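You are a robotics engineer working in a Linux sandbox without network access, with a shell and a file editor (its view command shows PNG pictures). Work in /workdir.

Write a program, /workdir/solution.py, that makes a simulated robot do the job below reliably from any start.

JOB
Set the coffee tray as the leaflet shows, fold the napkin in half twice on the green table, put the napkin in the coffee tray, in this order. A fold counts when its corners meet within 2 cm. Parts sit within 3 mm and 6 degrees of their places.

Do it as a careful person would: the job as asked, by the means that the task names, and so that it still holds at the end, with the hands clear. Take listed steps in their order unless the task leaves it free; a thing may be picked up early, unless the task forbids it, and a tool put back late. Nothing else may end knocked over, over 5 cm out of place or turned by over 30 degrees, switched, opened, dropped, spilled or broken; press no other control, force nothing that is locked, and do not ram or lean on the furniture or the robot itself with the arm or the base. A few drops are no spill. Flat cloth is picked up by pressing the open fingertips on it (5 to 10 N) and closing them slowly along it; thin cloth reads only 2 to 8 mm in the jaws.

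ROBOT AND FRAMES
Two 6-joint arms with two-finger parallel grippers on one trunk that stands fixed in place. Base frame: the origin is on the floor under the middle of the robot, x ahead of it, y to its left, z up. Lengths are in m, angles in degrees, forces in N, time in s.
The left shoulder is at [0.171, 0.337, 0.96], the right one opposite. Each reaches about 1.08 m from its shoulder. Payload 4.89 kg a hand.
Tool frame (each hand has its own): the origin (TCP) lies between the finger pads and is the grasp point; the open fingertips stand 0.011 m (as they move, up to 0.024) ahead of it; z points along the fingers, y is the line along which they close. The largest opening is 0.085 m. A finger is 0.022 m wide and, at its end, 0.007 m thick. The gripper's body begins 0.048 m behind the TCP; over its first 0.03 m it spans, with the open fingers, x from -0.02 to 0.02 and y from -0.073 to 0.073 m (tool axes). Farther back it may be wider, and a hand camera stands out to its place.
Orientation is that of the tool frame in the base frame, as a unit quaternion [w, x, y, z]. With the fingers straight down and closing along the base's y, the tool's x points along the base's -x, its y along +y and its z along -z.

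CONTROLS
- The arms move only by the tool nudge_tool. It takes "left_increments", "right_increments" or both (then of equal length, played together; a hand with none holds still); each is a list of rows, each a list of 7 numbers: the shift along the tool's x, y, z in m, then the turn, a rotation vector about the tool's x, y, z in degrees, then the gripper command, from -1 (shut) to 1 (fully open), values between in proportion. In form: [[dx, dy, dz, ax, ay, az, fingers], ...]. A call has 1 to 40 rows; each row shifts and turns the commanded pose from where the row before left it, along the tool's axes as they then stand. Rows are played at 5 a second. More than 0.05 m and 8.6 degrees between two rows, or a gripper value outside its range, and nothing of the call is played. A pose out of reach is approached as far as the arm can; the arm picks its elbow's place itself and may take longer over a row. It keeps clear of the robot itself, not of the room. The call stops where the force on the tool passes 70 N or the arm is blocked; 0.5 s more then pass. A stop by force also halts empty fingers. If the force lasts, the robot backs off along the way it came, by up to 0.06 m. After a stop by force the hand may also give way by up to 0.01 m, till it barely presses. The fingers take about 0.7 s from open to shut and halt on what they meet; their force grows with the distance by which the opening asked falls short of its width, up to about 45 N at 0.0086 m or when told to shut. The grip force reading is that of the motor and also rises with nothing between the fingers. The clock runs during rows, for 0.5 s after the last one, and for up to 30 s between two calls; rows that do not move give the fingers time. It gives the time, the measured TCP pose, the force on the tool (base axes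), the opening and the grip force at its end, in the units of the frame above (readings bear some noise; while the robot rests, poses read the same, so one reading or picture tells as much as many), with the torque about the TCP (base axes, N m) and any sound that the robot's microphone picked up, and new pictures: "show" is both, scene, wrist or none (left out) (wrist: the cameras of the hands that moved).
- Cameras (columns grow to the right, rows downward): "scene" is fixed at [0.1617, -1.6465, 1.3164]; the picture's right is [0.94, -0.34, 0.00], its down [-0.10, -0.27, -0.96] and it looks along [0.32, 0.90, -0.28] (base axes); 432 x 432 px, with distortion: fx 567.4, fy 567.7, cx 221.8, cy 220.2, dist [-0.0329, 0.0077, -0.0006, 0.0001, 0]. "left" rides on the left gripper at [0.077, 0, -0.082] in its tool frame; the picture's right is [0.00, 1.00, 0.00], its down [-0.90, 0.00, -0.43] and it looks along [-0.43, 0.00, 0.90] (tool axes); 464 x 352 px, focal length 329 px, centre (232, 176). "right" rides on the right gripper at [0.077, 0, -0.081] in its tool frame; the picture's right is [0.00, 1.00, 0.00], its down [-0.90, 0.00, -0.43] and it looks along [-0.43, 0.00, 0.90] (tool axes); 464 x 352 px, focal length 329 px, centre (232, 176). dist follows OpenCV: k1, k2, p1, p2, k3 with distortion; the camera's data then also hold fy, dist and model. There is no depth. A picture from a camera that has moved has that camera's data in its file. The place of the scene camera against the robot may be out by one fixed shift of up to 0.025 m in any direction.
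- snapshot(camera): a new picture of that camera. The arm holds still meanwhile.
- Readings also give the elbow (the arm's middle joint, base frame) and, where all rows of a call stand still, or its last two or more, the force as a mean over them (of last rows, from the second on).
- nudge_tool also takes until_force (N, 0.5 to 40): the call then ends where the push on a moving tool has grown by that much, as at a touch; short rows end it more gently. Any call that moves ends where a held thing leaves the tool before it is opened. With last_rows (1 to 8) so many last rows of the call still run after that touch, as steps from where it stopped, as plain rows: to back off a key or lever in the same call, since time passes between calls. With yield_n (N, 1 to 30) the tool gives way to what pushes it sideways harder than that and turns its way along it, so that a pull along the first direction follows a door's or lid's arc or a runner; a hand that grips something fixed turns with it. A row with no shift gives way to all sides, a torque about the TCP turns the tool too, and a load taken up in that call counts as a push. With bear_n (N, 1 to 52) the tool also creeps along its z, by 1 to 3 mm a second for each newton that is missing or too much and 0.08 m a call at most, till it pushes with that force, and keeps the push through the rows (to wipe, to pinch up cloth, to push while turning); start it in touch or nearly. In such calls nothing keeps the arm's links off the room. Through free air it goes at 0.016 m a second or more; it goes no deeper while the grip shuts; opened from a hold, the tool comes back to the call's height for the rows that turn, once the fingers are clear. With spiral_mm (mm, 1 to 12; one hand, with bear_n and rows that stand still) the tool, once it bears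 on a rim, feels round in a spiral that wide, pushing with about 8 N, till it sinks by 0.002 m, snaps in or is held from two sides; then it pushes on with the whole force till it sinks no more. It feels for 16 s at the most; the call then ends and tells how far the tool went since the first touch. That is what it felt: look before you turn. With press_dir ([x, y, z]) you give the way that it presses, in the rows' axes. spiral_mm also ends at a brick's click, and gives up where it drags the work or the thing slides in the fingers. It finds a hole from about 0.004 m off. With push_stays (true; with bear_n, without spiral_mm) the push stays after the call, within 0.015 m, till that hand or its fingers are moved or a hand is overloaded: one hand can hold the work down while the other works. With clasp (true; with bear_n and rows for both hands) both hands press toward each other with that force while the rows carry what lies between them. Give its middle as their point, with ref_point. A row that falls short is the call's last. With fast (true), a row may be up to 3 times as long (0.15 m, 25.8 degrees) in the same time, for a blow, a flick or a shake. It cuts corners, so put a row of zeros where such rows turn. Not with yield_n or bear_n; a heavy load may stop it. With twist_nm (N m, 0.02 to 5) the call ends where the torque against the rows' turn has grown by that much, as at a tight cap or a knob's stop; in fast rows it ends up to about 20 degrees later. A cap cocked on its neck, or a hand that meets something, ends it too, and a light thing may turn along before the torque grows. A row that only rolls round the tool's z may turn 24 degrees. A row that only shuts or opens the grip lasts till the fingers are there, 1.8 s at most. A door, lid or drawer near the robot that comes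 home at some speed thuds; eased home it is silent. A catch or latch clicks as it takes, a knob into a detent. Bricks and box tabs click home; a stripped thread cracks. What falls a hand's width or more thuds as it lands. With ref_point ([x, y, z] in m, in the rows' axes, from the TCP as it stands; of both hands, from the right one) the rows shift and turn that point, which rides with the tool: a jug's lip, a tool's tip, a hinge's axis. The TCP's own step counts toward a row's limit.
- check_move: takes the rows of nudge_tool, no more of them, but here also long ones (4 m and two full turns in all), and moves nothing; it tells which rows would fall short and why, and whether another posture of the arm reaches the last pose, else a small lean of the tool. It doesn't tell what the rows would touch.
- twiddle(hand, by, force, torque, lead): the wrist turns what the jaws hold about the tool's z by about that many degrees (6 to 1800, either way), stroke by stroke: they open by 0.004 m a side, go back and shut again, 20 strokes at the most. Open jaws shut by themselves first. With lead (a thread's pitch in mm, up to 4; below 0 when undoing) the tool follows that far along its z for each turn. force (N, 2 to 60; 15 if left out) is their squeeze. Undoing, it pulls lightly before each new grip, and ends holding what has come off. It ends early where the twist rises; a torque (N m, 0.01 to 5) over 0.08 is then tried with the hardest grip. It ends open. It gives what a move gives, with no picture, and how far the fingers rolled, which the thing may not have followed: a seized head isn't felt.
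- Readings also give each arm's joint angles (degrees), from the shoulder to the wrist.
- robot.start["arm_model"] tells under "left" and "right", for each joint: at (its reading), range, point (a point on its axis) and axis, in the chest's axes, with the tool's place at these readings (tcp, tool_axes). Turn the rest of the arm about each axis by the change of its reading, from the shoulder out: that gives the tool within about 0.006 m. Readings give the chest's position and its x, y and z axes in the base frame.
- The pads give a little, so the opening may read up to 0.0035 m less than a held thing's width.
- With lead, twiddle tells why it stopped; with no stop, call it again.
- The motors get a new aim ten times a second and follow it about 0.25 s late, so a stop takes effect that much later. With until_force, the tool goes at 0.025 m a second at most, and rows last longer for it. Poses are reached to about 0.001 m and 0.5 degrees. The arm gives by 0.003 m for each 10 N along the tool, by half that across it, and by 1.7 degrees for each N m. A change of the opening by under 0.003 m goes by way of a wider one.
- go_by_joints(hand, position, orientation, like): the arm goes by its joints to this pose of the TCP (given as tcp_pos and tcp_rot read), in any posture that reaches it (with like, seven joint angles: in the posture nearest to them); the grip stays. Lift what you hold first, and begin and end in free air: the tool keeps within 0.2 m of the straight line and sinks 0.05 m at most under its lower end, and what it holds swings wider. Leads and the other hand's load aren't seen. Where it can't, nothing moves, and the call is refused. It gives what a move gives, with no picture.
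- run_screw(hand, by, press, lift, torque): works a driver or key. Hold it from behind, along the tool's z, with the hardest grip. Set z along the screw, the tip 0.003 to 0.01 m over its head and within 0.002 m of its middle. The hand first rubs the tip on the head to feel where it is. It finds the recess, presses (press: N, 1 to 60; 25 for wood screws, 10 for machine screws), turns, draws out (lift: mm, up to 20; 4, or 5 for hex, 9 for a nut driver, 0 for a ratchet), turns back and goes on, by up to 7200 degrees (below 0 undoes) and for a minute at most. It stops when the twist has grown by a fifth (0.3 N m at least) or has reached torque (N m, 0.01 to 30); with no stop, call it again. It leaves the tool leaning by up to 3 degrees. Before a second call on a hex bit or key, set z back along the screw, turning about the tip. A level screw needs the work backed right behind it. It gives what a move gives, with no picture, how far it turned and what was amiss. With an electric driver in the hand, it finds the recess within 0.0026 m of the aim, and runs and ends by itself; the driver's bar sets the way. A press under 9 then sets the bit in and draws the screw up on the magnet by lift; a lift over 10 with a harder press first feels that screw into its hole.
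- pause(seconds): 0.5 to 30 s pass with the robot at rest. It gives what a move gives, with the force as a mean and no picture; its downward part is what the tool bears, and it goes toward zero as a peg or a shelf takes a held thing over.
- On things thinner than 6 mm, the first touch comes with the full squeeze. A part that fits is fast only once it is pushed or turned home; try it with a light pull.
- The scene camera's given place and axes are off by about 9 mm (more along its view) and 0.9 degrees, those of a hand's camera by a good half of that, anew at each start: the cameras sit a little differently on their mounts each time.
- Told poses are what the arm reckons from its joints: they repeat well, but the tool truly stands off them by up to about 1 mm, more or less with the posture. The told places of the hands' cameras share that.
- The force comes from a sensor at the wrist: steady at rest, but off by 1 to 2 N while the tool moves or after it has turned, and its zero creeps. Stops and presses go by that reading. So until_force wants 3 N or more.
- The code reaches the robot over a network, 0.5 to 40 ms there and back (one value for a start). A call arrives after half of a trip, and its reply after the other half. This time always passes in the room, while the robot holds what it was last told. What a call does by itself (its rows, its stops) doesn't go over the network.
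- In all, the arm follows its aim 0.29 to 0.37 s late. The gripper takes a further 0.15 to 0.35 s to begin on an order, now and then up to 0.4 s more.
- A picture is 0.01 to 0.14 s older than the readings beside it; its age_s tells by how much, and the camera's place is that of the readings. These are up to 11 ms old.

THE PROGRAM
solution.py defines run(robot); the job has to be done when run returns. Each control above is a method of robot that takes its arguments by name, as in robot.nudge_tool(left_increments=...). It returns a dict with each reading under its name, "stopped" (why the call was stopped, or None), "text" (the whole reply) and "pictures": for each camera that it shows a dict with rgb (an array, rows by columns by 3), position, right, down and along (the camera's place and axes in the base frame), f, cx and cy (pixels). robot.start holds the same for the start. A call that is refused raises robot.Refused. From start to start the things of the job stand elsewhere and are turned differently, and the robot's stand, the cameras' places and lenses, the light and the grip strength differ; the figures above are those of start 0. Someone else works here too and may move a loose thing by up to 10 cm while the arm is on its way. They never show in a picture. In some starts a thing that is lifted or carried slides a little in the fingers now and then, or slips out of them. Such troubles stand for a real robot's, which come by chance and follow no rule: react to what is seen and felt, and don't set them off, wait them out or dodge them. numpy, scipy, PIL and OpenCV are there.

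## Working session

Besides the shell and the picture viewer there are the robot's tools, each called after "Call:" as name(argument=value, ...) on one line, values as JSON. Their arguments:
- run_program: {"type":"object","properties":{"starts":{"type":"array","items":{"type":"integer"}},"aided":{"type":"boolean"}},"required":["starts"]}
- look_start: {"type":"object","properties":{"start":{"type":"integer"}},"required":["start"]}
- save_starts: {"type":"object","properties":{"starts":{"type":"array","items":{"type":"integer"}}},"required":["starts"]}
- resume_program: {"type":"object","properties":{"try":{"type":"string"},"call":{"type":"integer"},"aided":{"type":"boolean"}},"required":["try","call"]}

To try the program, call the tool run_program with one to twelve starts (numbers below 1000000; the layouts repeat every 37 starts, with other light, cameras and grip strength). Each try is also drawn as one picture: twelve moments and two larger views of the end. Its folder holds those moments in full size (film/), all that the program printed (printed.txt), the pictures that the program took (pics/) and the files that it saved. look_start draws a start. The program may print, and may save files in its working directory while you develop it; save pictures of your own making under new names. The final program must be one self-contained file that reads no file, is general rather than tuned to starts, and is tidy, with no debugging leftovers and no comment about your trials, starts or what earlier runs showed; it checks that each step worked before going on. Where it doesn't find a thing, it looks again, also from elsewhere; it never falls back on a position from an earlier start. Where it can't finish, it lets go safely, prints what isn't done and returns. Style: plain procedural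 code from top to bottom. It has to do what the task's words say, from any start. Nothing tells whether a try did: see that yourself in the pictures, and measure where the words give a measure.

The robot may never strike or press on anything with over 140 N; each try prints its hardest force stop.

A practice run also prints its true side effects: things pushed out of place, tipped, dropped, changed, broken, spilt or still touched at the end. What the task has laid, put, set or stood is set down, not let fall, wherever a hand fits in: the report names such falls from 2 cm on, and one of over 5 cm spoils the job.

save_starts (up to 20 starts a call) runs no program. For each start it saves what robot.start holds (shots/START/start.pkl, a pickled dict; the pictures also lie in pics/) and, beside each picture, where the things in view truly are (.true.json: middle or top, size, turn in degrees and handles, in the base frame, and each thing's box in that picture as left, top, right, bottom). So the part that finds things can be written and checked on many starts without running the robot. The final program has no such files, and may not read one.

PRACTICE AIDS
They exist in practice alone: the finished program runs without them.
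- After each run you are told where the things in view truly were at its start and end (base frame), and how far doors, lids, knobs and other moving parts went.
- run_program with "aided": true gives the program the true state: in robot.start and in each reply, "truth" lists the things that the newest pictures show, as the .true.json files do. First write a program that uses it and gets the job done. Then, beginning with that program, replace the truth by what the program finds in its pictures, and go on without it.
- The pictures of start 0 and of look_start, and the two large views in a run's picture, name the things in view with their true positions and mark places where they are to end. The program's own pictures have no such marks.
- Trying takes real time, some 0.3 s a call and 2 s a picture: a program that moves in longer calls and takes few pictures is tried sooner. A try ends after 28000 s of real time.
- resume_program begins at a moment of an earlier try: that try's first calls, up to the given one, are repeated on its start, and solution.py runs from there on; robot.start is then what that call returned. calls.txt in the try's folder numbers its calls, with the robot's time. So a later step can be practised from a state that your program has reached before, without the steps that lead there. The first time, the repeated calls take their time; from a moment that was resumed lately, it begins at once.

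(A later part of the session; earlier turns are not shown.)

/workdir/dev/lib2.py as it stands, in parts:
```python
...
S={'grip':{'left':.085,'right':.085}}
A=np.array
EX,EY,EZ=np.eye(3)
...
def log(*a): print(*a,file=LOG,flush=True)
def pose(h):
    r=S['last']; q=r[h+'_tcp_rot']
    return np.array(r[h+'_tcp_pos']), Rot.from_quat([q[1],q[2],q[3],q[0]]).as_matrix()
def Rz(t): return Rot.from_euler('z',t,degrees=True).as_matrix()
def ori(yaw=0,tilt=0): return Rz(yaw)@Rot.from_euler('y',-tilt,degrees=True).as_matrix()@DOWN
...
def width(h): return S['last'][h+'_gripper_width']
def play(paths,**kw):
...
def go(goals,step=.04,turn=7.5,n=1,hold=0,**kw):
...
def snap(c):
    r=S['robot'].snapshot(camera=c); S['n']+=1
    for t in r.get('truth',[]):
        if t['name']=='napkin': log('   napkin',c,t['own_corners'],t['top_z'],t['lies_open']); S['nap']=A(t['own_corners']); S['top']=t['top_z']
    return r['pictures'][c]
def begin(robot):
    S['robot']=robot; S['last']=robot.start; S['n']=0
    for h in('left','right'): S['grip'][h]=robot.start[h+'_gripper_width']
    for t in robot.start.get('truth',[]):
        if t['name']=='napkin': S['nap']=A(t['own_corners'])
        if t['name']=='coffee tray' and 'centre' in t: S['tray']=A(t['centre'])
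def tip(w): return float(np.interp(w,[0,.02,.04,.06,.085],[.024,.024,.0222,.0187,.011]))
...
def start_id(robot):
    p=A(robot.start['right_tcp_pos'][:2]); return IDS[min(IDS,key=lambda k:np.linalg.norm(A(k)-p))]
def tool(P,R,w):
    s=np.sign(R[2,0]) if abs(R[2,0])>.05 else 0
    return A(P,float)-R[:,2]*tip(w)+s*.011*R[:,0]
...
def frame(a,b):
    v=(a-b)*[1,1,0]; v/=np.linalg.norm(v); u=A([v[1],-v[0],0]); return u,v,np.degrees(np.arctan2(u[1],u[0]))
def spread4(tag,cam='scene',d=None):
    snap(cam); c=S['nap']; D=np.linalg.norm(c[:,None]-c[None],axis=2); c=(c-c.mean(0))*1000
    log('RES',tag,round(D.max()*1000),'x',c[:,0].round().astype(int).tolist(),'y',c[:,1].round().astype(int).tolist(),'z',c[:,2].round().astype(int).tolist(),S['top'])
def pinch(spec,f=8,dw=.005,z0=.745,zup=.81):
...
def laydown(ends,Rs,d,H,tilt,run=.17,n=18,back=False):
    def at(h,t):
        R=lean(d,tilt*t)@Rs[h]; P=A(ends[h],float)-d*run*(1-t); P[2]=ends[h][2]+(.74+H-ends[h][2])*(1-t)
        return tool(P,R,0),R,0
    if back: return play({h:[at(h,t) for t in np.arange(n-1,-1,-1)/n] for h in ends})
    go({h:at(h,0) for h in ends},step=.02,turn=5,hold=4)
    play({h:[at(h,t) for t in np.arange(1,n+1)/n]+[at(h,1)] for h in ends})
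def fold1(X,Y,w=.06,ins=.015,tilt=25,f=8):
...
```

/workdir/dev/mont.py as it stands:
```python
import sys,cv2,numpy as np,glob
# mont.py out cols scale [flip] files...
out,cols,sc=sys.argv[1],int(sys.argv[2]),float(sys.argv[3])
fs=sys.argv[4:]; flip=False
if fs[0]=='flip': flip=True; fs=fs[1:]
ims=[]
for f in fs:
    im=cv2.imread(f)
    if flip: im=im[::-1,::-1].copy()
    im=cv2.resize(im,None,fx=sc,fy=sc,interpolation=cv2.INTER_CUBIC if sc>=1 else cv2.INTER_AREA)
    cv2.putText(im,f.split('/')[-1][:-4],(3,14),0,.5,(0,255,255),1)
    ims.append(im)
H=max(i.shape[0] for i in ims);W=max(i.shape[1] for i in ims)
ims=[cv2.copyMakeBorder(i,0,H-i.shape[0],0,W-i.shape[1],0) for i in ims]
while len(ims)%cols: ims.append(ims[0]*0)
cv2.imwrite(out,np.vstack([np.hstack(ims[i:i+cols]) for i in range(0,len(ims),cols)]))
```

```bash
cd /workdir; for s in 5 20 11 17 4 9; do echo == $s; grep -e RES -e stop -e SHORT runs/012_start$s/log.txt | cut -c1-140; done; python3 dev/mont.py dev/m.png 4 0.8 $(for s in 5 17 4; do ls runs/012_start$s/pics/*right.png | grep -v 000_ ; done)
```

```text
== 5
RES fold1 [-1. -6.  1.] [ 2. -7.  0.]
RES pinched 229 x [8, -7, -5, 5] y [116, -110, -113, 108] z [-1, -1, 0, 0] 0.783
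RES hang 64 x [8, -5, -9, 7] y [28, -24, -29, 26] z [-15, 10, 8, -1] 0.921
RES laid 71 x [33, -17, -35, 19] y [-10, 10, 12, -10] z [-2, -2, -2, 7] 0.784
RES free 72 x [34, -17, -35, 20] y [-10, 10, 11, -11] z [-2, -2, -2, 5] 0.784
RES clamped 67 x [32, -17, -33, 18] y [-8, 10, 8, -10] z [-2, -2, -2, 7] 0.782
RES hang2 60 x [24, -24, -26, 26] y [-11, 8, 10, -8] z [-15, 10, 9, -3] 1.034
RES tray 61 x [9, -6, -8, 5] y [26, -15, -33, 20] z [0, -1, 0, 2] 0.788
== 20
RES fold1 [  6. -10.   1.] [  0. -10.   0.]
RES pinched 258 x [-3, 1, 0, 3] y [131, -123, -127, 119] z [0, 0, 0, 1] 0.779
RES hang 39 x [10, -8, -11, 9] y [16, -14, -14, 13] z [-9, 1, 4, 5] 0.92
RES laid 49 x [20, -17, -11, 7] y [-10, 22, 1, -14] z [0, -1, 0, 0] 0.773
RES free 50 x [20, -17, -11, 7] y [-10, 23, 1, -14] z [0, -1, 0, 0] 0.778
RES clamped 44 x [20, -16, -10, 4] y [-6, 20, -2, -11] z [0, -1, 0, 1] 0.774
RES hang2 57 x [20, -9, -29, 18] y [5, 4, -8, -2] z [-16, 3, 8, 3] 1.028
RES tray 56 x [-11, -12, 27, -3] y [26, -23, -12, 8] z [8, -8, -6, 8] 0.785
== 11
RES fold1 [ 0. -6.  1.] [ 3. -6.  0.]
RES pinched 219 x [6, -5, -3, 4] y [110, -104, -109, 104] z [-1, -1, 0, 0] 0.785
RES hang 67 x [15, -6, -15, 6] y [26, -18, -34, 24] z [-4, 0, 2, 1] 0.923
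RES laid 91 x [29, -6, -48, 24] y [-22, 14, 27, -20] z [0, 0, -1, 1] 0.788
RES free 93 x [29, -7, -49, 25] y [-23, 15, 27, -21] z [0, 0, -1, 1] 0.786
RES clamped 91 x [31, -12, -47, 28] y [-22, 19, 24, -20] z [0, 0, 0, 1] 0.786
RES hang2 92 x [30, -13, -48, 30] y [-22, 20, 25, -23] z [0, 0, -1, 0] 0.783
RES tray 92 x [30, -13, -48, 30] y [-22, 20, 25, -23] z [0, 0, -1, 0] 0.783
== 17
RES fold1 [-1. -5.  1.] [ 3. -6.  0.]
RES pinched 226 x [-1, 1, 3, -2] y [114, -108, -112, 107] z [-1, -1, 0, 0] 0.787
RES hang 39 x [4, -6, 1, -1] y [16, -10, -17, 12] z [-12, 3, 9, 1] 0.923
RES laid 53 x [22, 6, -31, 3] y [0, 3, 4, -5] z [0, 0, 0, 0] 0.783
RES free 54 x [22, 6, -32, 4] y [0, 3, 4, -5] z [0, 0, 0, 0] 0.782
RES clamped 55 x [22, 5, -33, 4] y [0, 3, 3, -6] z [-1, -1, 1, -1] 0.78
RES hang2 56 x [22, 4, -34, 7] y [0, 3, 3, -6] z [-1, -1, 1, -1] 0.781
RES tray 56 x [22, 4, -34, 7] y [0, 3, 3, -6] z [-1, -1, 1, -1] 0.781
== 4
RES fold1 [ 2. -7.  1.] [ 1. -8.  0.]
RES pinched 226 x [17, -18, -16, 16] y [112, -106, -112, 105] z [0, 0, 0, 1] 0.781
RES hang 66 x [18, -18, -5, 3] y [18, -23, -31, 35] z [-1, 0, 0, 0] 0.922
RES laid 26 x [6, -1, -7, 1] y [-11, 13, 3, -5] z [0, 0, 0, 2] 0.782
RES free 26 x [6, -1, -6, 1] y [-11, 14, 2, -6] z [0, 0, 0, 1] 0.781
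RES clamped 25 x [6, -1, -6, 0] y [-10, 14, 2, -6] z [0, 0, 0, 1] 0.78
stopped stopped in row 3 (right hand): the force on the tool passed its limit 
  #35 91.4 right [0.752 0.003 0.914] -> [0.5514, 0.0032, 0.746] [-7.8, -0.9, 3.7] 0.0026 30.8 SHORT
RES hang2 25 x [4, -2, -12, 9] y [-7, 9, 2, -3] z [-9, 1, 8, -1] 1.037
RES tray 36 x [7, -10, 1, 3] y [14, -7, -21, 15] z [0, 0, 1, 0] 0.789
== 9
RES fold1 [ 3. -7.  1.] [11. -9.  0.]
RES pinched 246 x [9, -11, -5, 6] y [126, -115, -120, 110] z [-1, -1, 0, 0] 0.774
RES hang 64 x [10, -12, -5, 6] y [18, -18, -26, 26] z [8, -14, -15, 21] 0.917
RES laid 54 x [-8, 17, 10, -20] y [-20, 22, 16, -17] z [-1, -1, 0, 0] 0.793
stopped stopped in row 3 (right hand): the force on the tool passed its limit 
RES free 58 x [-8, 17, 14, -23] y [-20, 23, 16, -19] z [-1, 0, 0, 0] 0.794
RES clamped 58 x [-7, 16, 12, -20] y [-20, 24, 16, -21] z [-1, -1, 0, 0] 0.78
stopped stopped in row 3 (right hand): the force on the tool passed its limit 
  #37 128.2 right [ 0.752 -0.047  0.914] -> [0.5497, -0.0413, 0.707] [-23.2, 2.8, -5.4] 0.0213 3.1 SHORT
  #38 132.6 right [ 0.5497 -0.0413  1.034 ] -> [0.6136, -0.0808, 1.0622] [2.0, -1.5, 0.7] 0.0 17.4 SHORT
RES hang2 228 x [-28, 6, 47, -26] y [28, -63, -91, 126] z [0, 0, 0, 0] 0.087
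RES tray 228 x [-28, 6, 47, -26] y [28, -63, -91, 126] z [0, 0, 0, 0] 0.087
```

View /workdir/dev/m.png

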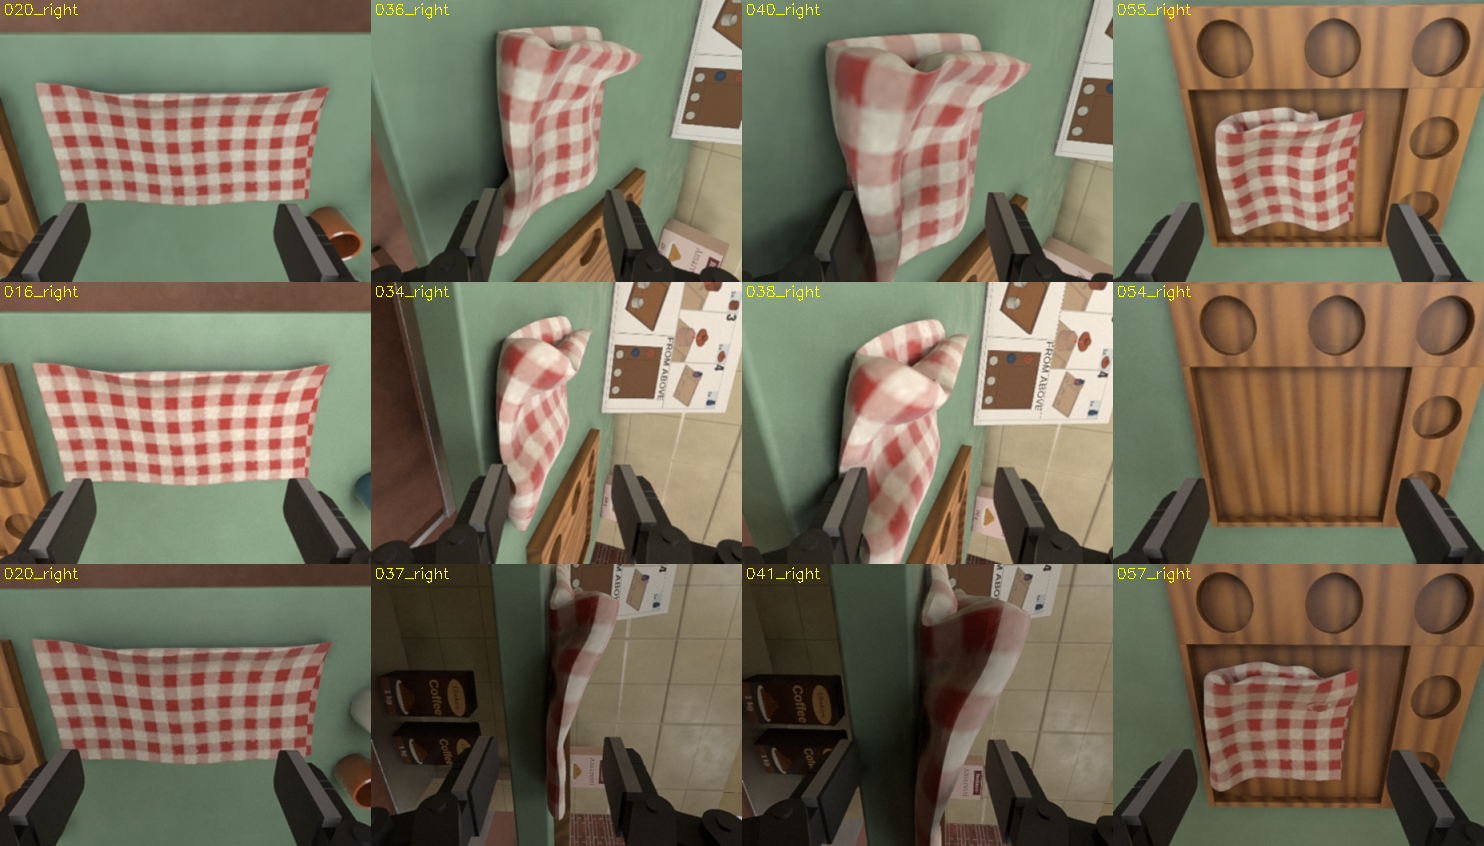

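```bash
cd /workdir; grep -h width runs/012_start*/log.txt | tr '\n' ' '; cat >> dev/lib2.py <<'EOF'
def dab(h,Ps,R,w,z,up=.782):
    path=[]
    go({h:(tool([*Ps[0][:2],up+.01],R,w),R,w)},hold=1)
    for P in Ps:
        path+=[(tool([*P[:2],zz],R,w),R,w) for zz in (up,up,(up+z)/2,z+.005,z,z,z,(up+z)/2,up)]
    p=pose(h)[0]; full=[]
    for q,Q,ww in path:
        n=int(np.ceil(np.linalg.norm(q-p)/.045-1e-9)) or 1
        full+=[(p+(q-p)*(i+1)/n,Q,ww) for i in range(n)]; p=q
    play({h:full})
def fold2(E,sg=-1,w=.06,f=8,tilt=20,ins=(.015,.135),nt=8):
    c=S['nap']; a,b=(c[0]+c[3])/2,(c[1]+c[2])/2; u,v,yaw=frame(a,b); M=(a+b)/2
    spec={'left':(M-u*ins[0],ori(yaw+180),w),'right':(M-u*ins[1],ori(yaw,nt),w)}
    go({'right':(tool(spec['right'][0]+[-.06,-.03,.15],spec['right'][1],w),spec['right'][1],w),'left':([.65,M[1]+.35,.97],ori(yaw+95),w)})
    go({'left':(tool(spec['left'][0]+[0,0,.15],spec['left'][1],w),spec['left'][1],w)})
    pinch(spec,f=f,z0=.745)
    spread4('pinched')
    H=.17-w/2
    go({h:(tool(spec[h][0]+[0,0,H],spec[h][1],0),None,0) for h in spec},step=.02,hold=2)
    spread4('hang')
    ends={h:A([*(spec[h][0]+v*(E-M[1]))[:2],.753]) for h in spec}
    laydown(ends,{h:spec[h][1] for h in spec},sg*v,H,tilt)
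    go({h:(None,None,.025) for h in spec},n=1)
    go({h:(pose(h)[0]+[0,.04*sg,.05],None,None) for h in spec},step=.02)
    go({h:(pose(h)[0]+[0,0,.1],None,None) for h in spec})
    go({'left':([.65,M[1]+.35,.97],ori(yaw+95),.085)})
    go({'right':([M[0]-.16,E+.06,.88],ori(),.085)})
    spread4('fold2','right')
    return u,v,yaw
def edgepinch(h,P,d,R,w,f,zt):
    # still finger at P on the cloth, the other starts at P+d*w and sweeps in
    at=lambda ww,z: tool(A([*(P+d*ww/2)[:2],z]),R,ww)
    go({h:(at(w,.80),R,w)},hold=1)
    go({h:(at(w,zt+.004),R,w)},step=.015,hold=1)
    go({h:(None,None,None)},n=5,bear_n=f)
    for k in range(4):
        w0=min(w,width(h)); n=max(1,int(w0/.005+.3)); q,Q=pose(h)
        r=play({h:[(q-d*w0/2*min(1,(i+1)/n),Q,w0*max(0,1-(i+1)/n)) for i in range(n+2)]},bear_n=f)
        if not r['stopped']: break
    for k in range(3):
        if S['last'][h+'_grasp_force']>15: break
        go({h:(pose(h)[0]+EZ*.001,None,0)},hold=3)
    log('RES width',width(h))
EOF
cat dev/lib2.py > solution.py; cat >> solution.py <<'EOF'
def run(robot):
    begin(robot)
    s=start_id(robot); tr=S['tray']; front=tr[0]-.175; h='right'
    cr,mode={5:(1,'edge'),11:(1,'corner'),4:(0,'edge'),20:(1,'edge'),17:(0,'corner'),9:(1,'corner')}[s]
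    Y=S['nap'][:,1].mean(); X=front+.055
    fold1(X,Y)
    c=S['nap']; a,b=(c[0]+c[3])/2,(c[1]+c[2])/2; u,v,yaw=frame(a,b); M=(a+b)/2
    if cr:
        dab(h,[M-u*.128+v*k for k in (-.075,.075,-.025,.025)],ori(yaw),.025,.7405)
        go({h:([X,Y,.9],ori(),.085)})
        snap('right'); c=S['nap']; log('RES creased',((c[3]-c[0])*1000).round(),((c[2]-c[1])*1000).round(),S['top'])
    E=max(tr[1]+.143+.12,-.03)
    u,v,yaw=fold2(E)
    K=S['nap'].mean(0)
    dab(h,[K-v*.125-u*k for k in (.04,.08,.12)]+[K-u*.128-v*k for k in (.085,.045)],ori(yaw),0,.742,up=.79)
    go({h:([K[0]-.16,K[1]-.08,.88],ori(),.085)})
    spread4('creased2','right')
    K=S['nap'].mean(0); T=tr+[.031,-.031,0]
    if mode=='edge': d=-v; P=K-u*.078-v*.105; R=ori(yaw); w=.06; L=.105
    else: d=-(u+v)/2**.5; P=K+d*.16; R=ori(yaw-45); w=.065; L=.16
    C=K-(u+v)*.076
    edgepinch(h,P,d,R,w,8,.744)
    spread4('gripped')
    H=L+.035
    go({h:(tool([*(P-d*L*.6)[:2],.74+H],R,0),R,0)},step=.015)
    go({h:(tool([*(P-d*L*.6)[:2],.86+H],R,0),R,0)},step=.025,hold=2)
    spread4('hang2')
    Q=Rz(-yaw); R=Q@R; d=Q@d; E=T+Q@(P-C); E[2]=.753
    go({h:(tool([*(E-d*L*1.1)[:2],.86+H],R,0),R,0)},step=.025,hold=2)
    laydown({h:E},{h:R},d,H+.01,0,run=L*1.1)
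    spread4('laid')
    q=pose(h)[0]
    play({h:[(q+d*ww/2+EZ*(tip(ww)-.024),R,ww) for ww in np.linspace(0,w*.8,9)]})
    go({h:(pose(h)[0]+EZ*.06,None,None)},step=.02)
    go({h:([T[0]-.08,T[1],.9],ori(),.085)})
    spread4('tray','right')
    K=S['nap'].mean(0)
    dab(h,[K-EY*.125-EX*k for k in (.04,.08,.12)]+[K-EX*.128-EY*k for k in (.085,.045)],ori(0),0,.748,up=.795)
    go({h:([T[0]-.08,T[1],.9],ori(),.085)})
    spread4('tray creased','right')
EOF
```

```text
width [0.0048, 0.0029] width [0.0043] width [0.002, 0.002] width [0.0029] width [0.0023, 0.002] width [0.0032] width [0.002, 0.004] width [0.0023] width [0.002, 0.002] width [0.0024] width [0.0019, 0.0043] width [0.0049] 
```

Call:
run_program(starts=[5,11,4,20,17,9], aided=true)

```text
start 5: the program crashed; ended at 71 s after 30 calls; force stops 0; side effects: none; picture: runs/013_start5/film.png
truly, at the start (base frame, m): coffee beaker middle [0.716, 0.305, 0.768], turned 140.0 degrees; coffee beaker middle [0.683, 0.422, 0.768], turned 45.0 degrees; coffee beaker middle [0.925, 0.299, 0.768], turned -42.0 degrees; sugar pot middle [0.803, 0.244, 0.763], turned 65.0 degrees; sugar pot lid middle [0.844, 0.389, 0.755], turned -82.0 degrees; milk carafe middle [0.691, 0.541, 0.783], turned 127.0 degrees; napkin middle [0.805, 0.057, 0.74], its own corners [[0.657, 0.222, 0.741], [0.641, -0.08, 0.741], [0.944, -0.101, 0.741], [0.959, 0.201, 0.741]], 100% lying open; green table top [0.935, 0.03, 0.74], turned -90.0 degrees; coffee tray top [0.791, -0.311, 0.746], turned -90.0 degrees; coffee tray middle [0.76, -0.28, 0.749], turned -90.0 degrees
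truly, at the end (base frame, m): coffee beaker middle [0.716, 0.305, 0.768], turned 140.0 degrees; coffee beaker middle [0.683, 0.422, 0.768], turned 45.0 degrees; coffee beaker middle [0.925, 0.299, 0.768], turned -42.0 degrees; sugar pot middle [0.803, 0.244, 0.763], turned 65.0 degrees; sugar pot lid middle [0.844, 0.389, 0.755], turned -82.0 degrees; milk carafe middle [0.691, 0.541, 0.783], turned 127.0 degrees; napkin middle [0.687, 0.054, 0.742], its own corners [[0.751, 0.212, 0.741], [0.76, -0.087, 0.741], [0.761, -0.096, 0.741], [0.75, 0.206, 0.742]], 52% lying open; green table top [0.935, 0.03, 0.74], turned -90.0 degrees; coffee tray middle [0.76, -0.28, 0.749], turned -90.0 degrees; leaflet middle [1.158, 0.065, 0.873], turned -94.0 degrees
Traceback (most recent call last):
  File "solution.py", line 166, in run
    u,v,yaw=fold2(E)
            ~~~~~^^^
  File "solution.py", line 132, in fold2
    laydown(ends,{h:spec[h][1] for h in spec},sg*v,H,tilt)
    ~~~~~~~^^^^^^^^^^^^^^^^^^^^^^^^^^^^^^^^^^^^^^^^^^^^^^^
  File "solution.py", line 95, in laydown
    play({h:[at(h,t) for t in np.arange(1,n+1)/n]+[at(h,1)] for h in ends})
    ~~~~^^^^^^^^^^^^^^^^^^^^^^^^^^^^^^^^^^^^^^^^^^^^^^^^^^^^^^^^^^^^^^^^^^^
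  File "solution.py", line 27, in play
    S['last']=r=S['robot'].nudge_tool(**{h+'_increments':v[i:i+40] for h,v in rows.items()},**kw); S['n']+=1
                ~~~~~~~~~~~~~~~~~~~~~^^^^^^^^^^^^^^^^^^^^^^^^^^^^^^^^^^^^^^^^^^^^^^^^^^^^^^^^^^^^
Refused: row 1 steps farther than a row can; nothing moved

start 11: the program crashed; ended at 74 s after 31 calls; force stops 0; side effects: none; picture: runs/013_start11/film.png
truly, at the start (base frame, m): coffee beaker middle [0.64, 0.257, 0.768], turned 98.0 degrees; coffee beaker middle [0.613, 0.377, 0.768], turned 143.0 degrees; coffee beaker middle [0.704, 0.511, 0.768], turned -69.0 degrees; sugar pot middle [0.798, 0.389, 0.763], turned -154.0 degrees; sugar pot lid middle [0.809, 0.523, 0.755], turned -113.0 degrees; milk carafe middle [0.743, 0.266, 0.783], turned 41.0 degrees; napkin middle [0.746, 0.03, 0.74], its own corners [[0.585, 0.182, 0.741], [0.594, -0.12, 0.741], [0.897, -0.116, 0.741], [0.888, 0.186, 0.741]], 100% lying open; green table top [0.935, 0.03, 0.74], turned -90.0 degrees; coffee tray top [0.791, -0.311, 0.746], turned -90.0 degrees; coffee tray middle [0.76, -0.28, 0.749], turned -90.0 degrees
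truly, at the end (base frame, m): coffee beaker middle [0.64, 0.257, 0.768], turned 98.0 degrees; coffee beaker middle [0.613, 0.377, 0.768], turned 143.0 degrees; coffee beaker middle [0.704, 0.511, 0.768], turned -69.0 degrees; sugar pot middle [0.798, 0.389, 0.763], turned -154.0 degrees; sugar pot lid middle [0.809, 0.523, 0.755], turned -113.0 degrees; milk carafe middle [0.743, 0.266, 0.783], turned 41.0 degrees; napkin middle [0.698, 0.029, 0.742], its own corners [[0.766, 0.188, 0.741], [0.771, -0.115, 0.741], [0.771, -0.12, 0.741], [0.763, 0.181, 0.742]], 54% lying open; green table top [0.935, 0.03, 0.74], turned -90.0 degrees; coffee tray middle [0.76, -0.28, 0.749], turned -90.0 degrees; leaflet middle [1.125, 0.105, 0.873], turned -89.0 degrees
Traceback (most recent call last):
  File "solution.py", line 166, in run
    u,v,yaw=fold2(E)
            ~~~~~^^^
  File "solution.py", line 132, in fold2
    laydown(ends,{h:spec[h][1] for h in spec},sg*v,H,tilt)
    ~~~~~~~^^^^^^^^^^^^^^^^^^^^^^^^^^^^^^^^^^^^^^^^^^^^^^^
  File "solution.py", line 95, in laydown
    play({h:[at(h,t) for t in np.arange(1,n+1)/n]+[at(h,1)] for h in ends})
    ~~~~^^^^^^^^^^^^^^^^^^^^^^^^^^^^^^^^^^^^^^^^^^^^^^^^^^^^^^^^^^^^^^^^^^^
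  File "solution.py", line 27, in play
    S['last']=r=S['robot'].nudge_tool(**{h+'_increments':v[i:i+40] for h,v in rows.items()},**kw); S['n']+=1
                ~~~~~~~~~~~~~~~~~~~~~^^^^^^^^^^^^^^^^^^^^^^^^^^^^^^^^^^^^^^^^^^^^^^^^^^^^^^^^^^^^
Refused: row 1 steps farther than a row can; nothing moved

start 4: the program crashed; ended at 52 s after 23 calls; force stops 0; side effects: none; picture: runs/013_start4/film.png
truly, at the start (base frame, m): coffee beaker middle [0.879, 0.397, 0.768], turned 55.0 degrees; coffee beaker middle [0.665, 0.362, 0.768], turned -83.0 degrees; coffee beaker middle [0.697, 0.251, 0.768], turned -93.0 degrees; sugar pot middle [0.786, 0.253, 0.763], turned 154.0 degrees; sugar pot lid middle [0.724, 0.571, 0.755], turned 120.0 degrees; milk carafe middle [0.725, 0.436, 0.783], turned -12.0 degrees; napkin middle [0.768, 0.038, 0.74], its own corners [[0.599, 0.182, 0.741], [0.624, -0.12, 0.741], [0.927, -0.1, 0.741], [0.902, 0.201, 0.741]], 100% lying open; coffee tray top [0.791, -0.311, 0.746], turned -90.0 degrees; coffee tray middle [0.76, -0.28, 0.749], turned -90.0 degrees
truly, at the end (base frame, m): coffee beaker middle [0.879, 0.397, 0.768], turned 55.0 degrees; coffee beaker middle [0.665, 0.362, 0.768], turned -83.0 degrees; coffee beaker middle [0.697, 0.251, 0.768], turned -93.0 degrees; sugar pot middle [0.786, 0.253, 0.763], turned 154.0 degrees; sugar pot lid middle [0.724, 0.571, 0.755], turned 120.0 degrees; milk carafe middle [0.725, 0.436, 0.783], turned -12.0 degrees; napkin middle [0.698, 0.04, 0.742], its own corners [[0.767, 0.198, 0.741], [0.77, -0.104, 0.741], [0.77, -0.111, 0.741], [0.767, 0.191, 0.742]], 53% lying open; green table top [0.935, 0.03, 0.74], turned -90.0 degrees; coffee tray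 top [0.791, -0.311, 0.746], turned -90.0 degrees; leaflet middle [1.067, 0.204, 0.873], turned -85.0 degrees; coffee tray middle [0.76, -0.28, 0.749], turned -90.0 degrees
Traceback (most recent call last):
  File "solution.py", line 166, in run
    u,v,yaw=fold2(E)
            ~~~~~^^^
  File "solution.py", line 132, in fold2
    laydown(ends,{h:spec[h][1] for h in spec},sg*v,H,tilt)
    ~~~~~~~^^^^^^^^^^^^^^^^^^^^^^^^^^^^^^^^^^^^^^^^^^^^^^^
  File "solution.py", line 95, in laydown
    play({h:[at(h,t) for t in np.arange(1,n+1)/n]+[at(h,1)] for h in ends})
    ~~~~^^^^^^^^^^^^^^^^^^^^^^^^^^^^^^^^^^^^^^^^^^^^^^^^^^^^^^^^^^^^^^^^^^^
  File "solution.py", line 27, in play
    S['last']=r=S['robot'].nudge_tool(**{h+'_increments':v[i:i+40] for h,v in rows.items()},**kw); S['n']+=1
                ~~~~~~~~~~~~~~~~~~~~~^^^^^^^^^^^^^^^^^^^^^^^^^^^^^^^^^^^^^^^^^^^^^^^^^^^^^^^^^^^^
Refused: row 1 steps farther than a row can; nothing moved

start 20: the program crashed; ended at 69 s after 31 calls; force stops 0; side effects: none; picture: runs/013_start20/film.png
truly, at the start (base frame, m): coffee beaker middle [0.864, 0.248, 0.768], turned 139.0 degrees; coffee beaker middle [0.665, 0.444, 0.768], turned -169.0 degrees; coffee beaker middle [0.75, 0.464, 0.768], turned 158.0 degrees; sugar pot middle [0.669, 0.292, 0.763], turned 75.0 degrees; sugar pot lid middle [0.781, 0.244, 0.755], turned 24.0 degrees; milk carafe middle [0.852, 0.388, 0.783], turned -55.0 degrees; napkin middle [0.789, 0.029, 0.74], its own corners [[0.627, 0.18, 0.741], [0.638, -0.122, 0.741], [0.941, -0.117, 0.741], [0.93, 0.186, 0.741]], 100% lying open; green table top [0.935, 0.03, 0.74], turned -90.0 degrees; coffee tray top [0.791, -0.311, 0.746], turned -90.0 degrees; coffee tray middle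 [0.76, -0.28, 0.749], turned -90.0 degrees
truly, at the end (base frame, m): coffee beaker middle [0.864, 0.248, 0.768], turned 139.0 degrees; coffee beaker middle [0.665, 0.444, 0.768], turned -169.0 degrees; coffee beaker middle [0.75, 0.464, 0.768], turned 158.0 degrees; sugar pot middle [0.669, 0.292, 0.763], turned 75.0 degrees; sugar pot lid middle [0.781, 0.244, 0.755], turned 24.0 degrees; milk carafe middle [0.852, 0.388, 0.783], turned -55.0 degrees; napkin middle [0.686, 0.026, 0.741], its own corners [[0.745, 0.187, 0.741], [0.756, -0.112, 0.741], [0.757, -0.129, 0.741], [0.763, 0.173, 0.741]], 57% lying open; green table top [0.935, 0.03, 0.74], turned -90.0 degrees; coffee tray top [0.791, -0.311, 0.746], turned -90.0 degrees; coffee tray middle [0.76, -0.28, 0.749], turned -90.0 degrees; leaflet middle [1.114, -0.019, 0.873], turned -107.0 degrees
Traceback (most recent call last):
  File "solution.py", line 166, in run
    u,v,yaw=fold2(E)
            ~~~~~^^^
  File "solution.py", line 132, in fold2
    laydown(ends,{h:spec[h][1] for h in spec},sg*v,H,tilt)
    ~~~~~~~^^^^^^^^^^^^^^^^^^^^^^^^^^^^^^^^^^^^^^^^^^^^^^^
  File "solution.py", line 95, in laydown
    play({h:[at(h,t) for t in np.arange(1,n+1)/n]+[at(h,1)] for h in ends})
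    ~~~~^^^^^^^^^^^^^^^^^^^^^^^^^^^^^^^^^^^^^^^^^^^^^^^^^^^^^^^^^^^^^^^^^^^
  File "solution.py", line 27, in play
    S['last']=r=S['robot'].nudge_tool(**{h+'_increments':v[i:i+40] for h,v in rows.items()},**kw); S['n']+=1
                ~~~~~~~~~~~~~~~~~~~~~^^^^^^^^^^^^^^^^^^^^^^^^^^^^^^^^^^^^^^^^^^^^^^^^^^^^^^^^^^^^
Refused: row 1 steps farther than a row can; nothing moved

start 17: the program crashed; ended at 54 s after 23 calls; force stops 0; side effects: none; picture: runs/013_start17/film.png
truly, at the start (base frame, m): coffee beaker middle [0.673, 0.361, 0.768], turned 173.0 degrees; coffee beaker middle [0.914, 0.311, 0.768], turned -24.0 degrees; coffee beaker middle [0.779, 0.413, 0.768], turned 6.0 degrees; sugar pot middle [0.791, 0.557, 0.763], turned -179.0 degrees; sugar pot lid middle [0.697, 0.588, 0.755], turned -37.0 degrees; milk carafe middle [0.781, 0.331, 0.783], turned 75.0 degrees; napkin middle [0.787, 0.087, 0.74], its own corners [[0.627, 0.241, 0.741], [0.633, -0.061, 0.741], [0.937, -0.061, 0.741], [0.931, 0.241, 0.741]], 100% lying open; green table top [0.935, 0.08, 0.74], turned -90.0 degrees; coffee tray top [0.791, -0.261, 0.746], turned -90.0 degrees; coffee tray middle [0.76, -0.23, 0.749], turned -90.0 degrees
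truly, at the end (base frame, m): coffee beaker middle [0.673, 0.361, 0.768], turned 173.0 degrees; coffee beaker middle [0.914, 0.311, 0.768], turned -24.0 degrees; coffee beaker middle [0.779, 0.413, 0.768], turned 6.0 degrees; sugar pot middle [0.791, 0.557, 0.763], turned -179.0 degrees; sugar pot lid middle [0.697, 0.588, 0.755], turned -37.0 degrees; milk carafe middle [0.781, 0.331, 0.783], turned 75.0 degrees; napkin middle [0.698, 0.088, 0.742], its own corners [[0.767, 0.247, 0.741], [0.77, -0.056, 0.741], [0.772, -0.061, 0.741], [0.765, 0.241, 0.742]], 54% lying open; green table top [0.935, 0.08, 0.74], turned -90.0 degrees; coffee tray middle [0.76, -0.23, 0.749], turned -90.0 degrees; leaflet middle [1.098, 0.109, 0.873], turned -98.0 degrees
Traceback (most recent call last):
  File "solution.py", line 166, in run
    u,v,yaw=fold2(E)
            ~~~~~^^^
  File "solution.py", line 132, in fold2
    laydown(ends,{h:spec[h][1] for h in spec},sg*v,H,tilt)
    ~~~~~~~^^^^^^^^^^^^^^^^^^^^^^^^^^^^^^^^^^^^^^^^^^^^^^^
  File "solution.py", line 95, in laydown
    play({h:[at(h,t) for t in np.arange(1,n+1)/n]+[at(h,1)] for h in ends})
    ~~~~^^^^^^^^^^^^^^^^^^^^^^^^^^^^^^^^^^^^^^^^^^^^^^^^^^^^^^^^^^^^^^^^^^^
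  File "solution.py", line 27, in play
    S['last']=r=S['robot'].nudge_tool(**{h+'_increments':v[i:i+40] for h,v in rows.items()},**kw); S['n']+=1
                ~~~~~~~~~~~~~~~~~~~~~^^^^^^^^^^^^^^^^^^^^^^^^^^^^^^^^^^^^^^^^^^^^^^^^^^^^^^^^^^^^
Refused: row 1 steps farther than a row can; nothing moved

start 9: the program crashed; ended at 70 s after 31 calls; force stops 0; side effects: none; picture: runs/013_start9/film.png
truly, at the start (base frame, m): coffee beaker middle [0.642, 0.37, 0.768], turned -168.0 degrees; coffee beaker middle [0.714, 0.285, 0.768], turned 173.0 degrees; coffee beaker middle [0.733, 0.206, 0.768], turned 114.0 degrees; sugar pot middle [0.854, 0.248, 0.763], turned 171.0 degrees; sugar pot lid middle [0.765, 0.455, 0.755], turned 45.0 degrees; milk carafe middle [0.869, 0.414, 0.783], turned -48.0 degrees; napkin middle [0.786, 0.004, 0.74], its own corners [[0.622, 0.154, 0.741], [0.636, -0.148, 0.741], [0.94, -0.14, 0.741], [0.926, 0.162, 0.741]], 100% lying open; green table top [0.935, -0.02, 0.74], turned -90.0 degrees; coffee tray top [0.791, -0.361, 0.746], turned -90.0 degrees; coffee tray middle [0.76, -0.33, 0.749], turned -90.0 degrees
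truly, at the end (base frame, m): coffee beaker middle [0.642, 0.37, 0.768], turned -168.0 degrees; coffee beaker middle [0.714, 0.285, 0.768], turned 173.0 degrees; coffee beaker middle [0.733, 0.206, 0.768], turned 114.0 degrees; sugar pot middle [0.854, 0.248, 0.763], turned 171.0 degrees; sugar pot lid middle [0.765, 0.455, 0.755], turned 45.0 degrees; milk carafe middle [0.869, 0.414, 0.783], turned -48.0 degrees; napkin middle [0.687, -0.001, 0.742], its own corners [[0.767, 0.152, 0.741], [0.738, -0.149, 0.741], [0.747, -0.159, 0.741], [0.767, 0.142, 0.742]], 54% lying open; green table top [0.935, -0.02, 0.74], turned -90.0 degrees; coffee tray top [0.791, -0.361, 0.746], turned -90.0 degrees; leaflet middle [1.083, 0.137, 0.873], turned -84.0 degrees; coffee tray middle [0.76, -0.33, 0.749], turned -90.0 degrees
Traceback (most recent call last):
  File "solution.py", line 166, in run
    u,v,yaw=fold2(E)
            ~~~~~^^^
  File "solution.py", line 132, in fold2
    laydown(ends,{h:spec[h][1] for h in spec},sg*v,H,tilt)
    ~~~~~~~^^^^^^^^^^^^^^^^^^^^^^^^^^^^^^^^^^^^^^^^^^^^^^^
  File "solution.py", line 95, in laydown
    play({h:[at(h,t) for t in np.arange(1,n+1)/n]+[at(h,1)] for h in ends})
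    ~~~~^^^^^^^^^^^^^^^^^^^^^^^^^^^^^^^^^^^^^^^^^^^^^^^^^^^^^^^^^^^^^^^^^^^
  File "solution.py", line 27, in play
    S['last']=r=S['robot'].nudge_tool(**{h+'_increments':v[i:i+40] for h,v in rows.items()},**kw); S['n']+=1
                ~~~~~~~~~~~~~~~~~~~~~^^^^^^^^^^^^^^^^^^^^^^^^^^^^^^^^^^^^^^^^^^^^^^^^^^^^^^^^^^^^
Refused: row 1 steps farther than a row can; nothing moved
```

```bash
cd /workdir; for s in 5 20 4 11 9 17; do echo == $s; grep -e RES -e stop -e SHORT runs/013_start$s/log.txt | cut -c1-140; done; python3 dev/mont.py dev/m.png 5 0.65 flip $(for s in 5 20 11 9; do ls runs/013_start$s/pics/*right.png | grep -v 000_ | tail -5; done)
```

```text
== 5
RES fold1 [ 0. -6.  1.] [ 2. -6.  0.]
RES creased [-1. -6.  1.] [ 1. -9.  0.] 0.757
  #21 57.1 left [0.7405 0.0583 0.91  ] -> [0.7212, 0.1355, 0.9233] [1.6, 4.0, -1.7] 0.0604 0.1 SHORT
  #22 57.9 left [0.7405 0.0583 0.8287] -> [0.7216, 0.1349, 0.9201] [1.1, 3.9, -1.2] 0.0604 0.0 SHORT
  #22 57.9 right [0.6289 0.0545 0.83  ] -> [0.5846, 0.0319, 0.8912] [-1.4, 0.7, -1.1] 0.06 0.1 SHORT
  #23 58.8 left [0.7405 0.0583 0.7637] -> [0.7232, 0.1331, 0.9119] [1.4, 3.7, -1.0] 0.0604 0.0 SHORT
  #23 58.8 right [0.6289 0.0545 0.765 ] -> [0.5884, 0.0339, 0.8764] [-0.6, 0.4, -0.3] 0.06 0.0 SHORT
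  #24 60.5 left [0.7232 0.1331 0.9119] -> [0.7233, 0.1334, 0.8925] [1.4, 3.9, -1.6] 0.0604 0.1 SHORT
  #24 60.5 right [0.5884 0.0339 0.8764] -> [0.5909, 0.0345, 0.8606] [0.0, 0.2, -0.7] 0.06 0.1 SHORT
  #25 68.7 left [0.7233 0.1334 0.8925] -> [0.7233, 0.132, 0.8126] [1.9, 3.9, -1.0] 0.0 20.6 SHORT
  #25 68.7 right [0.5909 0.0345 0.8606] -> [0.6022, 0.0346, 0.7815] [-0.6, -0.6, -0.3] 0.0 21.4 SHORT
RES pinched 308 x [-5, 4, 5, -6] y [153, -146, -155, 147] z [0, 0, 0, 1] 0.757
  #27 69.8 left [0.7405 0.0583 0.9052] -> [0.7271, 0.1181, 0.8324] [1.4, 4.1, -1.6] 0.0 20.8 SHORT
  #27 69.8 right [0.6281 0.0545 0.9065] -> [0.6102, 0.0402, 0.8172] [-0.4, 0.4, -0.9] 0.0 22.1 SHORT
RES hang 308 x [-5, 4, 5, -6] y [153, -146, -155, 147] z [0, 0, 0, 1] 0.757
  #29 70.7 left [0.7374 0.1524 0.904 ] -> [0.7281, 0.1214, 0.8356] [1.5, 4.1, -1.4] 0.0 20.2 SHORT
  #29 70.7 right [0.625  0.1487 0.9053] -> [0.6115, 0.0541, 0.8279] [-0.7, -0.1, -0.3] 0.0 21.9 SHORT
== 20
RES fold1 [ 16. -14.   0.] [  0. -15.   0.]
RES creased [ 18. -14.   0.] [  1. -17.   0.] 0.757
  #22 57.5 left [0.7403 0.0296 0.9097] -> [0.7192, 0.1086, 0.9237] [1.5, -3.5, -5.4] 0.0603 0.0 SHORT
  #23 58.4 left [0.7403 0.0296 0.8287] -> [0.7203, 0.1074, 0.9209] [1.5, -3.8, -5.1] 0.0603 0.1 SHORT
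  #23 58.4 right [0.6285 0.0287 0.83  ] -> [0.5834, 0.0069, 0.8911] [-0.4, 0.3, 0.5] 0.0609 0.1 SHORT
  #24 59.2 left [0.7403 0.0296 0.7637] -> [0.7227, 0.1061, 0.9122] [1.6, -3.9, -5.3] 0.0603 0.1 SHORT
  #24 59.2 right [0.6285 0.0287 0.765 ] -> [0.5881, 0.0084, 0.877] [-0.7, 0.8, -0.4] 0.0609 0.0 SHORT
  #25 60.9 left [0.7227 0.1061 0.9122] -> [0.7229, 0.1059, 0.8852] [2.0, -3.7, -5.0] 0.0603 0.0 SHORT
  #25 60.9 right [0.5881 0.0084 0.877 ] -> [0.5906, 0.0088, 0.861] [-0.3, 0.7, 0.1] 0.0609 0.1 SHORT
  #26 66.7 left [0.7229 0.1059 0.8852] -> [0.7224, 0.1043, 0.8045] [2.2, -3.8, -5.0] 0.0 26.7 SHORT
  #26 66.7 right [0.5906 0.0088 0.861 ] -> [0.6011, 0.008, 0.7889] [-0.9, 1.0, 0.2] 0.0 26.6 SHORT
RES pinched 316 x [-10, 1, 2, 8] y [157, -142, -159, 143] z [0, 0, 0, 0] 0.757
  #28 67.7 left [0.7403 0.0296 0.905 ] -> [0.7267, 0.09, 0.8262] [1.8, -3.8, -5.4] 0.0 26.6 SHORT
  #28 67.7 right [0.6278 0.0287 0.9063] -> [0.6086, 0.0146, 0.8223] [-1.1, 0.6, 0.0] 0.0 26.3 SHORT
RES hang 316 x [-10, 1, 2, 8] y [157, -142, -159, 143] z [0, 0, 0, 0] 0.757
  #30 68.6 left [0.7392 0.1529 0.904 ] -> [0.7273, 0.094, 0.8295] [2.1, -3.6, -4.9] 0.0 25.9 SHORT
  #30 68.6 right [0.6268 0.1519 0.9053] -> [0.6107, 0.0295, 0.8314] [-0.3, 0.4, 0.7] 0.0 26.6 SHORT
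== 4
RES fold1 [ 0. -7.  1.] [ 0. -7.  0.]
  #14 39.3 left [0.7535 0.0434 0.91  ] -> [0.7305, 0.1196, 0.9225] [2.0, -0.8, 0.5] 0.0601 0.0 SHORT
  #15 40.2 left [0.7535 0.0434 0.8287] -> [0.7323, 0.1187, 0.9198] [1.9, -0.3, 0.5] 0.0601 0.0 SHORT
  #15 40.2 right [0.6418 0.0422 0.83  ] -> [0.5965, 0.0205, 0.8915] [-0.2, 0.1, -0.1] 0.0604 0.0 SHORT
  #16 41.1 left [0.7535 0.0434 0.7637] -> [0.7337, 0.1166, 0.911] [2.4, -1.0, 0.4] 0.0601 0.0 SHORT
  #16 41.1 right [0.6418 0.0422 0.765 ] -> [0.6023, 0.0228, 0.8767] [0.4, 0.3, 0.6] 0.0604 0.0 SHORT
  #17 42.9 left [0.7337 0.1166 0.911 ] -> [0.7337, 0.1166, 0.8953] [2.3, -1.2, 0.7] 0.0601 0.1 SHORT
  #17 42.9 right [0.6023 0.0228 0.8767] -> [0.6038, 0.0227, 0.8616] [-0.1, 0.2, 0.7] 0.0604 0.1 SHORT
  #18 49.4 left [0.7337 0.1166 0.8953] -> [0.7334, 0.1159, 0.815] [3.0, -1.1, 0.8] 0.0 29.6 SHORT
  #18 49.4 right [0.6038 0.0227 0.8616] -> [0.6154, 0.0228, 0.7828] [0.1, 0.3, 0.9] 0.0 26.6 SHORT
RES pinched 309 x [-1, 2, 2, -1] y [154, -148, -154, 148] z [0, 0, 0, 1] 0.759
  #20 50.6 left [0.7535 0.0434 0.9052] -> [0.7378, 0.1016, 0.8343] [2.5, -1.2, 0.0] 0.0 29.9 SHORT
  #20 50.6 right [0.6411 0.0422 0.9065] -> [0.6222, 0.0284, 0.8178] [-0.3, 0.1, 0.2] 0.0 26.5 SHORT
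RES hang 309 x [-1, 2, 2, -1] y [154, -148, -154, 148] z [0, 0, 0, 1] 0.759
  #22 51.6 left [0.7524 0.1528 0.904 ] -> [0.7388, 0.1056, 0.8374] [1.6, -1.0, 0.1] 0.0 30.1 SHORT
  #22 51.6 right [0.64   0.1517 0.9053] -> [0.6249, 0.0433, 0.8286] [0.0, -0.4, 0.8] 0.0 26.4 SHORT
== 11
RES fold1 [-2. -6.  1.] [ 2. -6.  0.]
RES creased [-3. -7.  1.] [ 0. -5.  0.] 0.757
  #22 59.8 left [0.7528 0.0332 0.91  ] -> [0.7309, 0.1123, 0.9241] [-1.6, -3.0, -1.7] 0.06 0.0 SHORT
  #23 60.6 left [0.7528 0.0332 0.8287] -> [0.7312, 0.1116, 0.9214] [-1.3, -3.3, -1.5] 0.06 0.1 SHORT
  #23 60.6 right [0.6411 0.0308 0.83  ] -> [0.596, 0.0078, 0.8916] [-0.4, 0.4, -0.1] 0.06 0.0 SHORT
  #24 61.4 left [0.7528 0.0332 0.7637] -> [0.7339, 0.1094, 0.9118] [-1.2, -3.2, -1.8] 0.06 0.1 SHORT
  #24 61.4 right [0.6411 0.0308 0.765 ] -> [0.6013, 0.0113, 0.8768] [0.3, 0.6, 0.0] 0.06 0.0 SHORT
  #25 63.0 left [0.7339 0.1094 0.9118] -> [0.7339, 0.1097, 0.8936] [-1.8, -3.4, -0.7] 0.06 0.0 SHORT
  #25 63.0 right [0.6013 0.0113 0.8768] -> [0.6039, 0.0104, 0.8611] [-0.5, 0.4, -0.1] 0.06 0.1 SHORT
  #26 71.7 left [0.7339 0.1097 0.8936] -> [0.7336, 0.1082, 0.8128] [-2.0, -3.9, -1.3] 0.0 18.6 SHORT
  #26 71.7 right [0.6039 0.0104 0.8611] -> [0.615, 0.011, 0.7819] [-0.4, 0.5, -0.2] 0.0 18.8 SHORT
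RES pinched 308 x [-2, 3, 3, -5] y [154, -149, -154, 148] z [0, 0, 0, 1] 0.757
  #28 72.7 left [0.7528 0.0332 0.9052] -> [0.7382, 0.0942, 0.8334] [-1.7, -3.2, -1.9] 0.0 17.9 SHORT
  #28 72.7 right [0.6403 0.0308 0.9065] -> [0.622, 0.0167, 0.8178] [-0.5, 0.4, -0.8] 0.0 18.4 SHORT
RES hang 308 x [-2, 3, 3, -5] y [154, -149, -154, 148] z [0, 0, 0, 1] 0.757
  #30 73.5 left [0.7502 0.1526 0.904 ] -> [0.7393, 0.0974, 0.8362] [-1.5, -3.3, -1.8] 0.0 18.3 SHORT
  #30 73.5 right [0.6378 0.1502 0.9053] -> [0.6237, 0.031, 0.8268] [-0.6, 0.1, -0.5] 0.0 18.7 SHORT
== 9
RES fold1 [  0. -11.   1.] [  9. -11.   0.]
RES creased [  0. -10.   1.] [  9. -10.   0.] 0.76
  #22 59.1 left [ 0.7398 -0.0023  0.91  ] -> [0.7236, 0.0672, 0.9219] [1.0, 1.4, 1.2] 0.0599 0.0 SHORT
  #23 60.0 left [ 0.7398 -0.0023  0.8287] -> [0.725, 0.0665, 0.9194] [0.4, 0.9, 1.4] 0.0599 0.1 SHORT
  #23 60.0 right [0.6285 0.0068 0.83  ] -> [0.5884, -0.0135, 0.8843] [0.0, 0.0, 0.5] 0.0605 0.0 SHORT
  #24 60.9 left [ 0.7398 -0.0023  0.7637] -> [0.7262, 0.0646, 0.9102] [0.5, 1.2, 1.1] 0.0599 0.1 SHORT
  #24 60.9 right [0.6285 0.0068 0.765 ] -> [0.5933, -0.0108, 0.8709] [-0.1, 0.3, 0.1] 0.0605 0.0 SHORT
  #25 62.5 right [ 0.5933 -0.0108  0.8709] -> [0.5949, -0.011, 0.8551] [0.0, 0.3, 0.1] 0.0605 0.0 SHORT
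  #26 67.9 left [0.7262 0.0647 0.9026] -> [0.7264, 0.0645, 0.868] [1.3, 1.1, 1.3] 0.0 16.4 SHORT
  #26 67.9 right [ 0.5949 -0.011   0.8551] -> [0.6053, -0.0115, 0.7875] [0.1, 0.3, 0.1] 0.0 18.0 SHORT
RES pinched 312 x [12, -17, -8, 12] y [156, -146, -156, 146] z [0, 0, 0, 1] 0.76
  #28 69.1 left [ 0.7398 -0.0023  0.9052] -> [0.7306, 0.0464, 0.8784] [0.9, 1.3, 0.9] 0.0 16.6 SHORT
  #28 69.1 right [0.6277 0.0068 0.9065] -> [0.6145, -0.0039, 0.8385] [-0.3, 0.3, -0.3] 0.0 17.7 SHORT
RES hang 312 x [12, -17, -8, 12] y [156, -146, -156, 146] z [0, 0, 0, 1] 0.76
  #30 70.2 left [0.7514 0.1407 0.904 ] -> [0.7334, 0.0597, 0.8818] [0.8, 1.0, 1.4] 0.0 16.5 SHORT
  #30 70.2 right [0.6394 0.1499 0.9053] -> [0.6202, 0.0306, 0.8533] [0.2, -0.2, -0.5] 0.0 17.7 SHORT
== 17
RES fold1 [-2. -6.  1.] [ 2. -5.  0.]
  #14 43.1 left [0.7535 0.0925 0.91  ] -> [0.7335, 0.157, 0.9219] [1.4, -1.7, 1.3] 0.0605 0.1 SHORT
  #15 43.9 left [0.7535 0.0925 0.8287] -> [0.7338, 0.156, 0.9191] [1.3, -1.8, 1.3] 0.0605 0.1 SHORT
  #15 43.9 right [0.6418 0.0907 0.83  ] -> [0.6018, 0.0705, 0.8842] [-0.5, 0.1, -0.6] 0.0605 0.1 SHORT
  #16 44.7 left [0.7535 0.0925 0.7637] -> [0.736, 0.1545, 0.9104] [0.8, -2.4, 1.3] 0.0605 0.0 SHORT
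  #16 44.7 right [0.6418 0.0907 0.765 ] -> [0.6071, 0.0728, 0.8708] [-0.4, 0.2, 0.1] 0.0605 0.1 SHORT
  #17 46.4 right [0.6071 0.0728 0.8708] -> [0.6091, 0.0724, 0.855] [-0.6, 0.7, 0.4] 0.0605 0.2 SHORT
  #18 51.8 left [0.7357 0.1547 0.9031] -> [0.7354, 0.1541, 0.8721] [1.5, -1.9, 1.2] 0.0 32.1 SHORT
  #18 51.8 right [0.6091 0.0724 0.855 ] -> [0.6191, 0.0727, 0.7854] [-0.2, 0.1, -0.2] 0.0 31.3 SHORT
RES pinched 308 x [-2, 1, 3, -4] y [154, -149, -154, 148] z [0, 0, 0, 1] 0.759
  #20 53.1 left [0.7535 0.0925 0.9052] -> [0.7409, 0.1383, 0.8807] [0.9, -2.1, 1.1] 0.0 31.1 SHORT
  #20 53.1 right [0.6411 0.0906 0.9065] -> [0.6277, 0.0802, 0.8369] [-0.2, 0.0, -0.6] 0.0 31.6 SHORT
RES hang 308 x [-2, 1, 3, -4] y [154, -149, -154, 148] z [0, 0, 0, 1] 0.759
  #22 54.0 left [0.7517 0.2027 0.904 ] -> [0.742, 0.1428, 0.882] [1.1, -2.2, 1.0] 0.0 31.8 SHORT
  #22 54.0 right [0.6392 0.2009 0.9053] -> [0.6297, 0.0974, 0.8467] [-0.3, -0.3, -0.5] 0.0 30.9 SHORT
```

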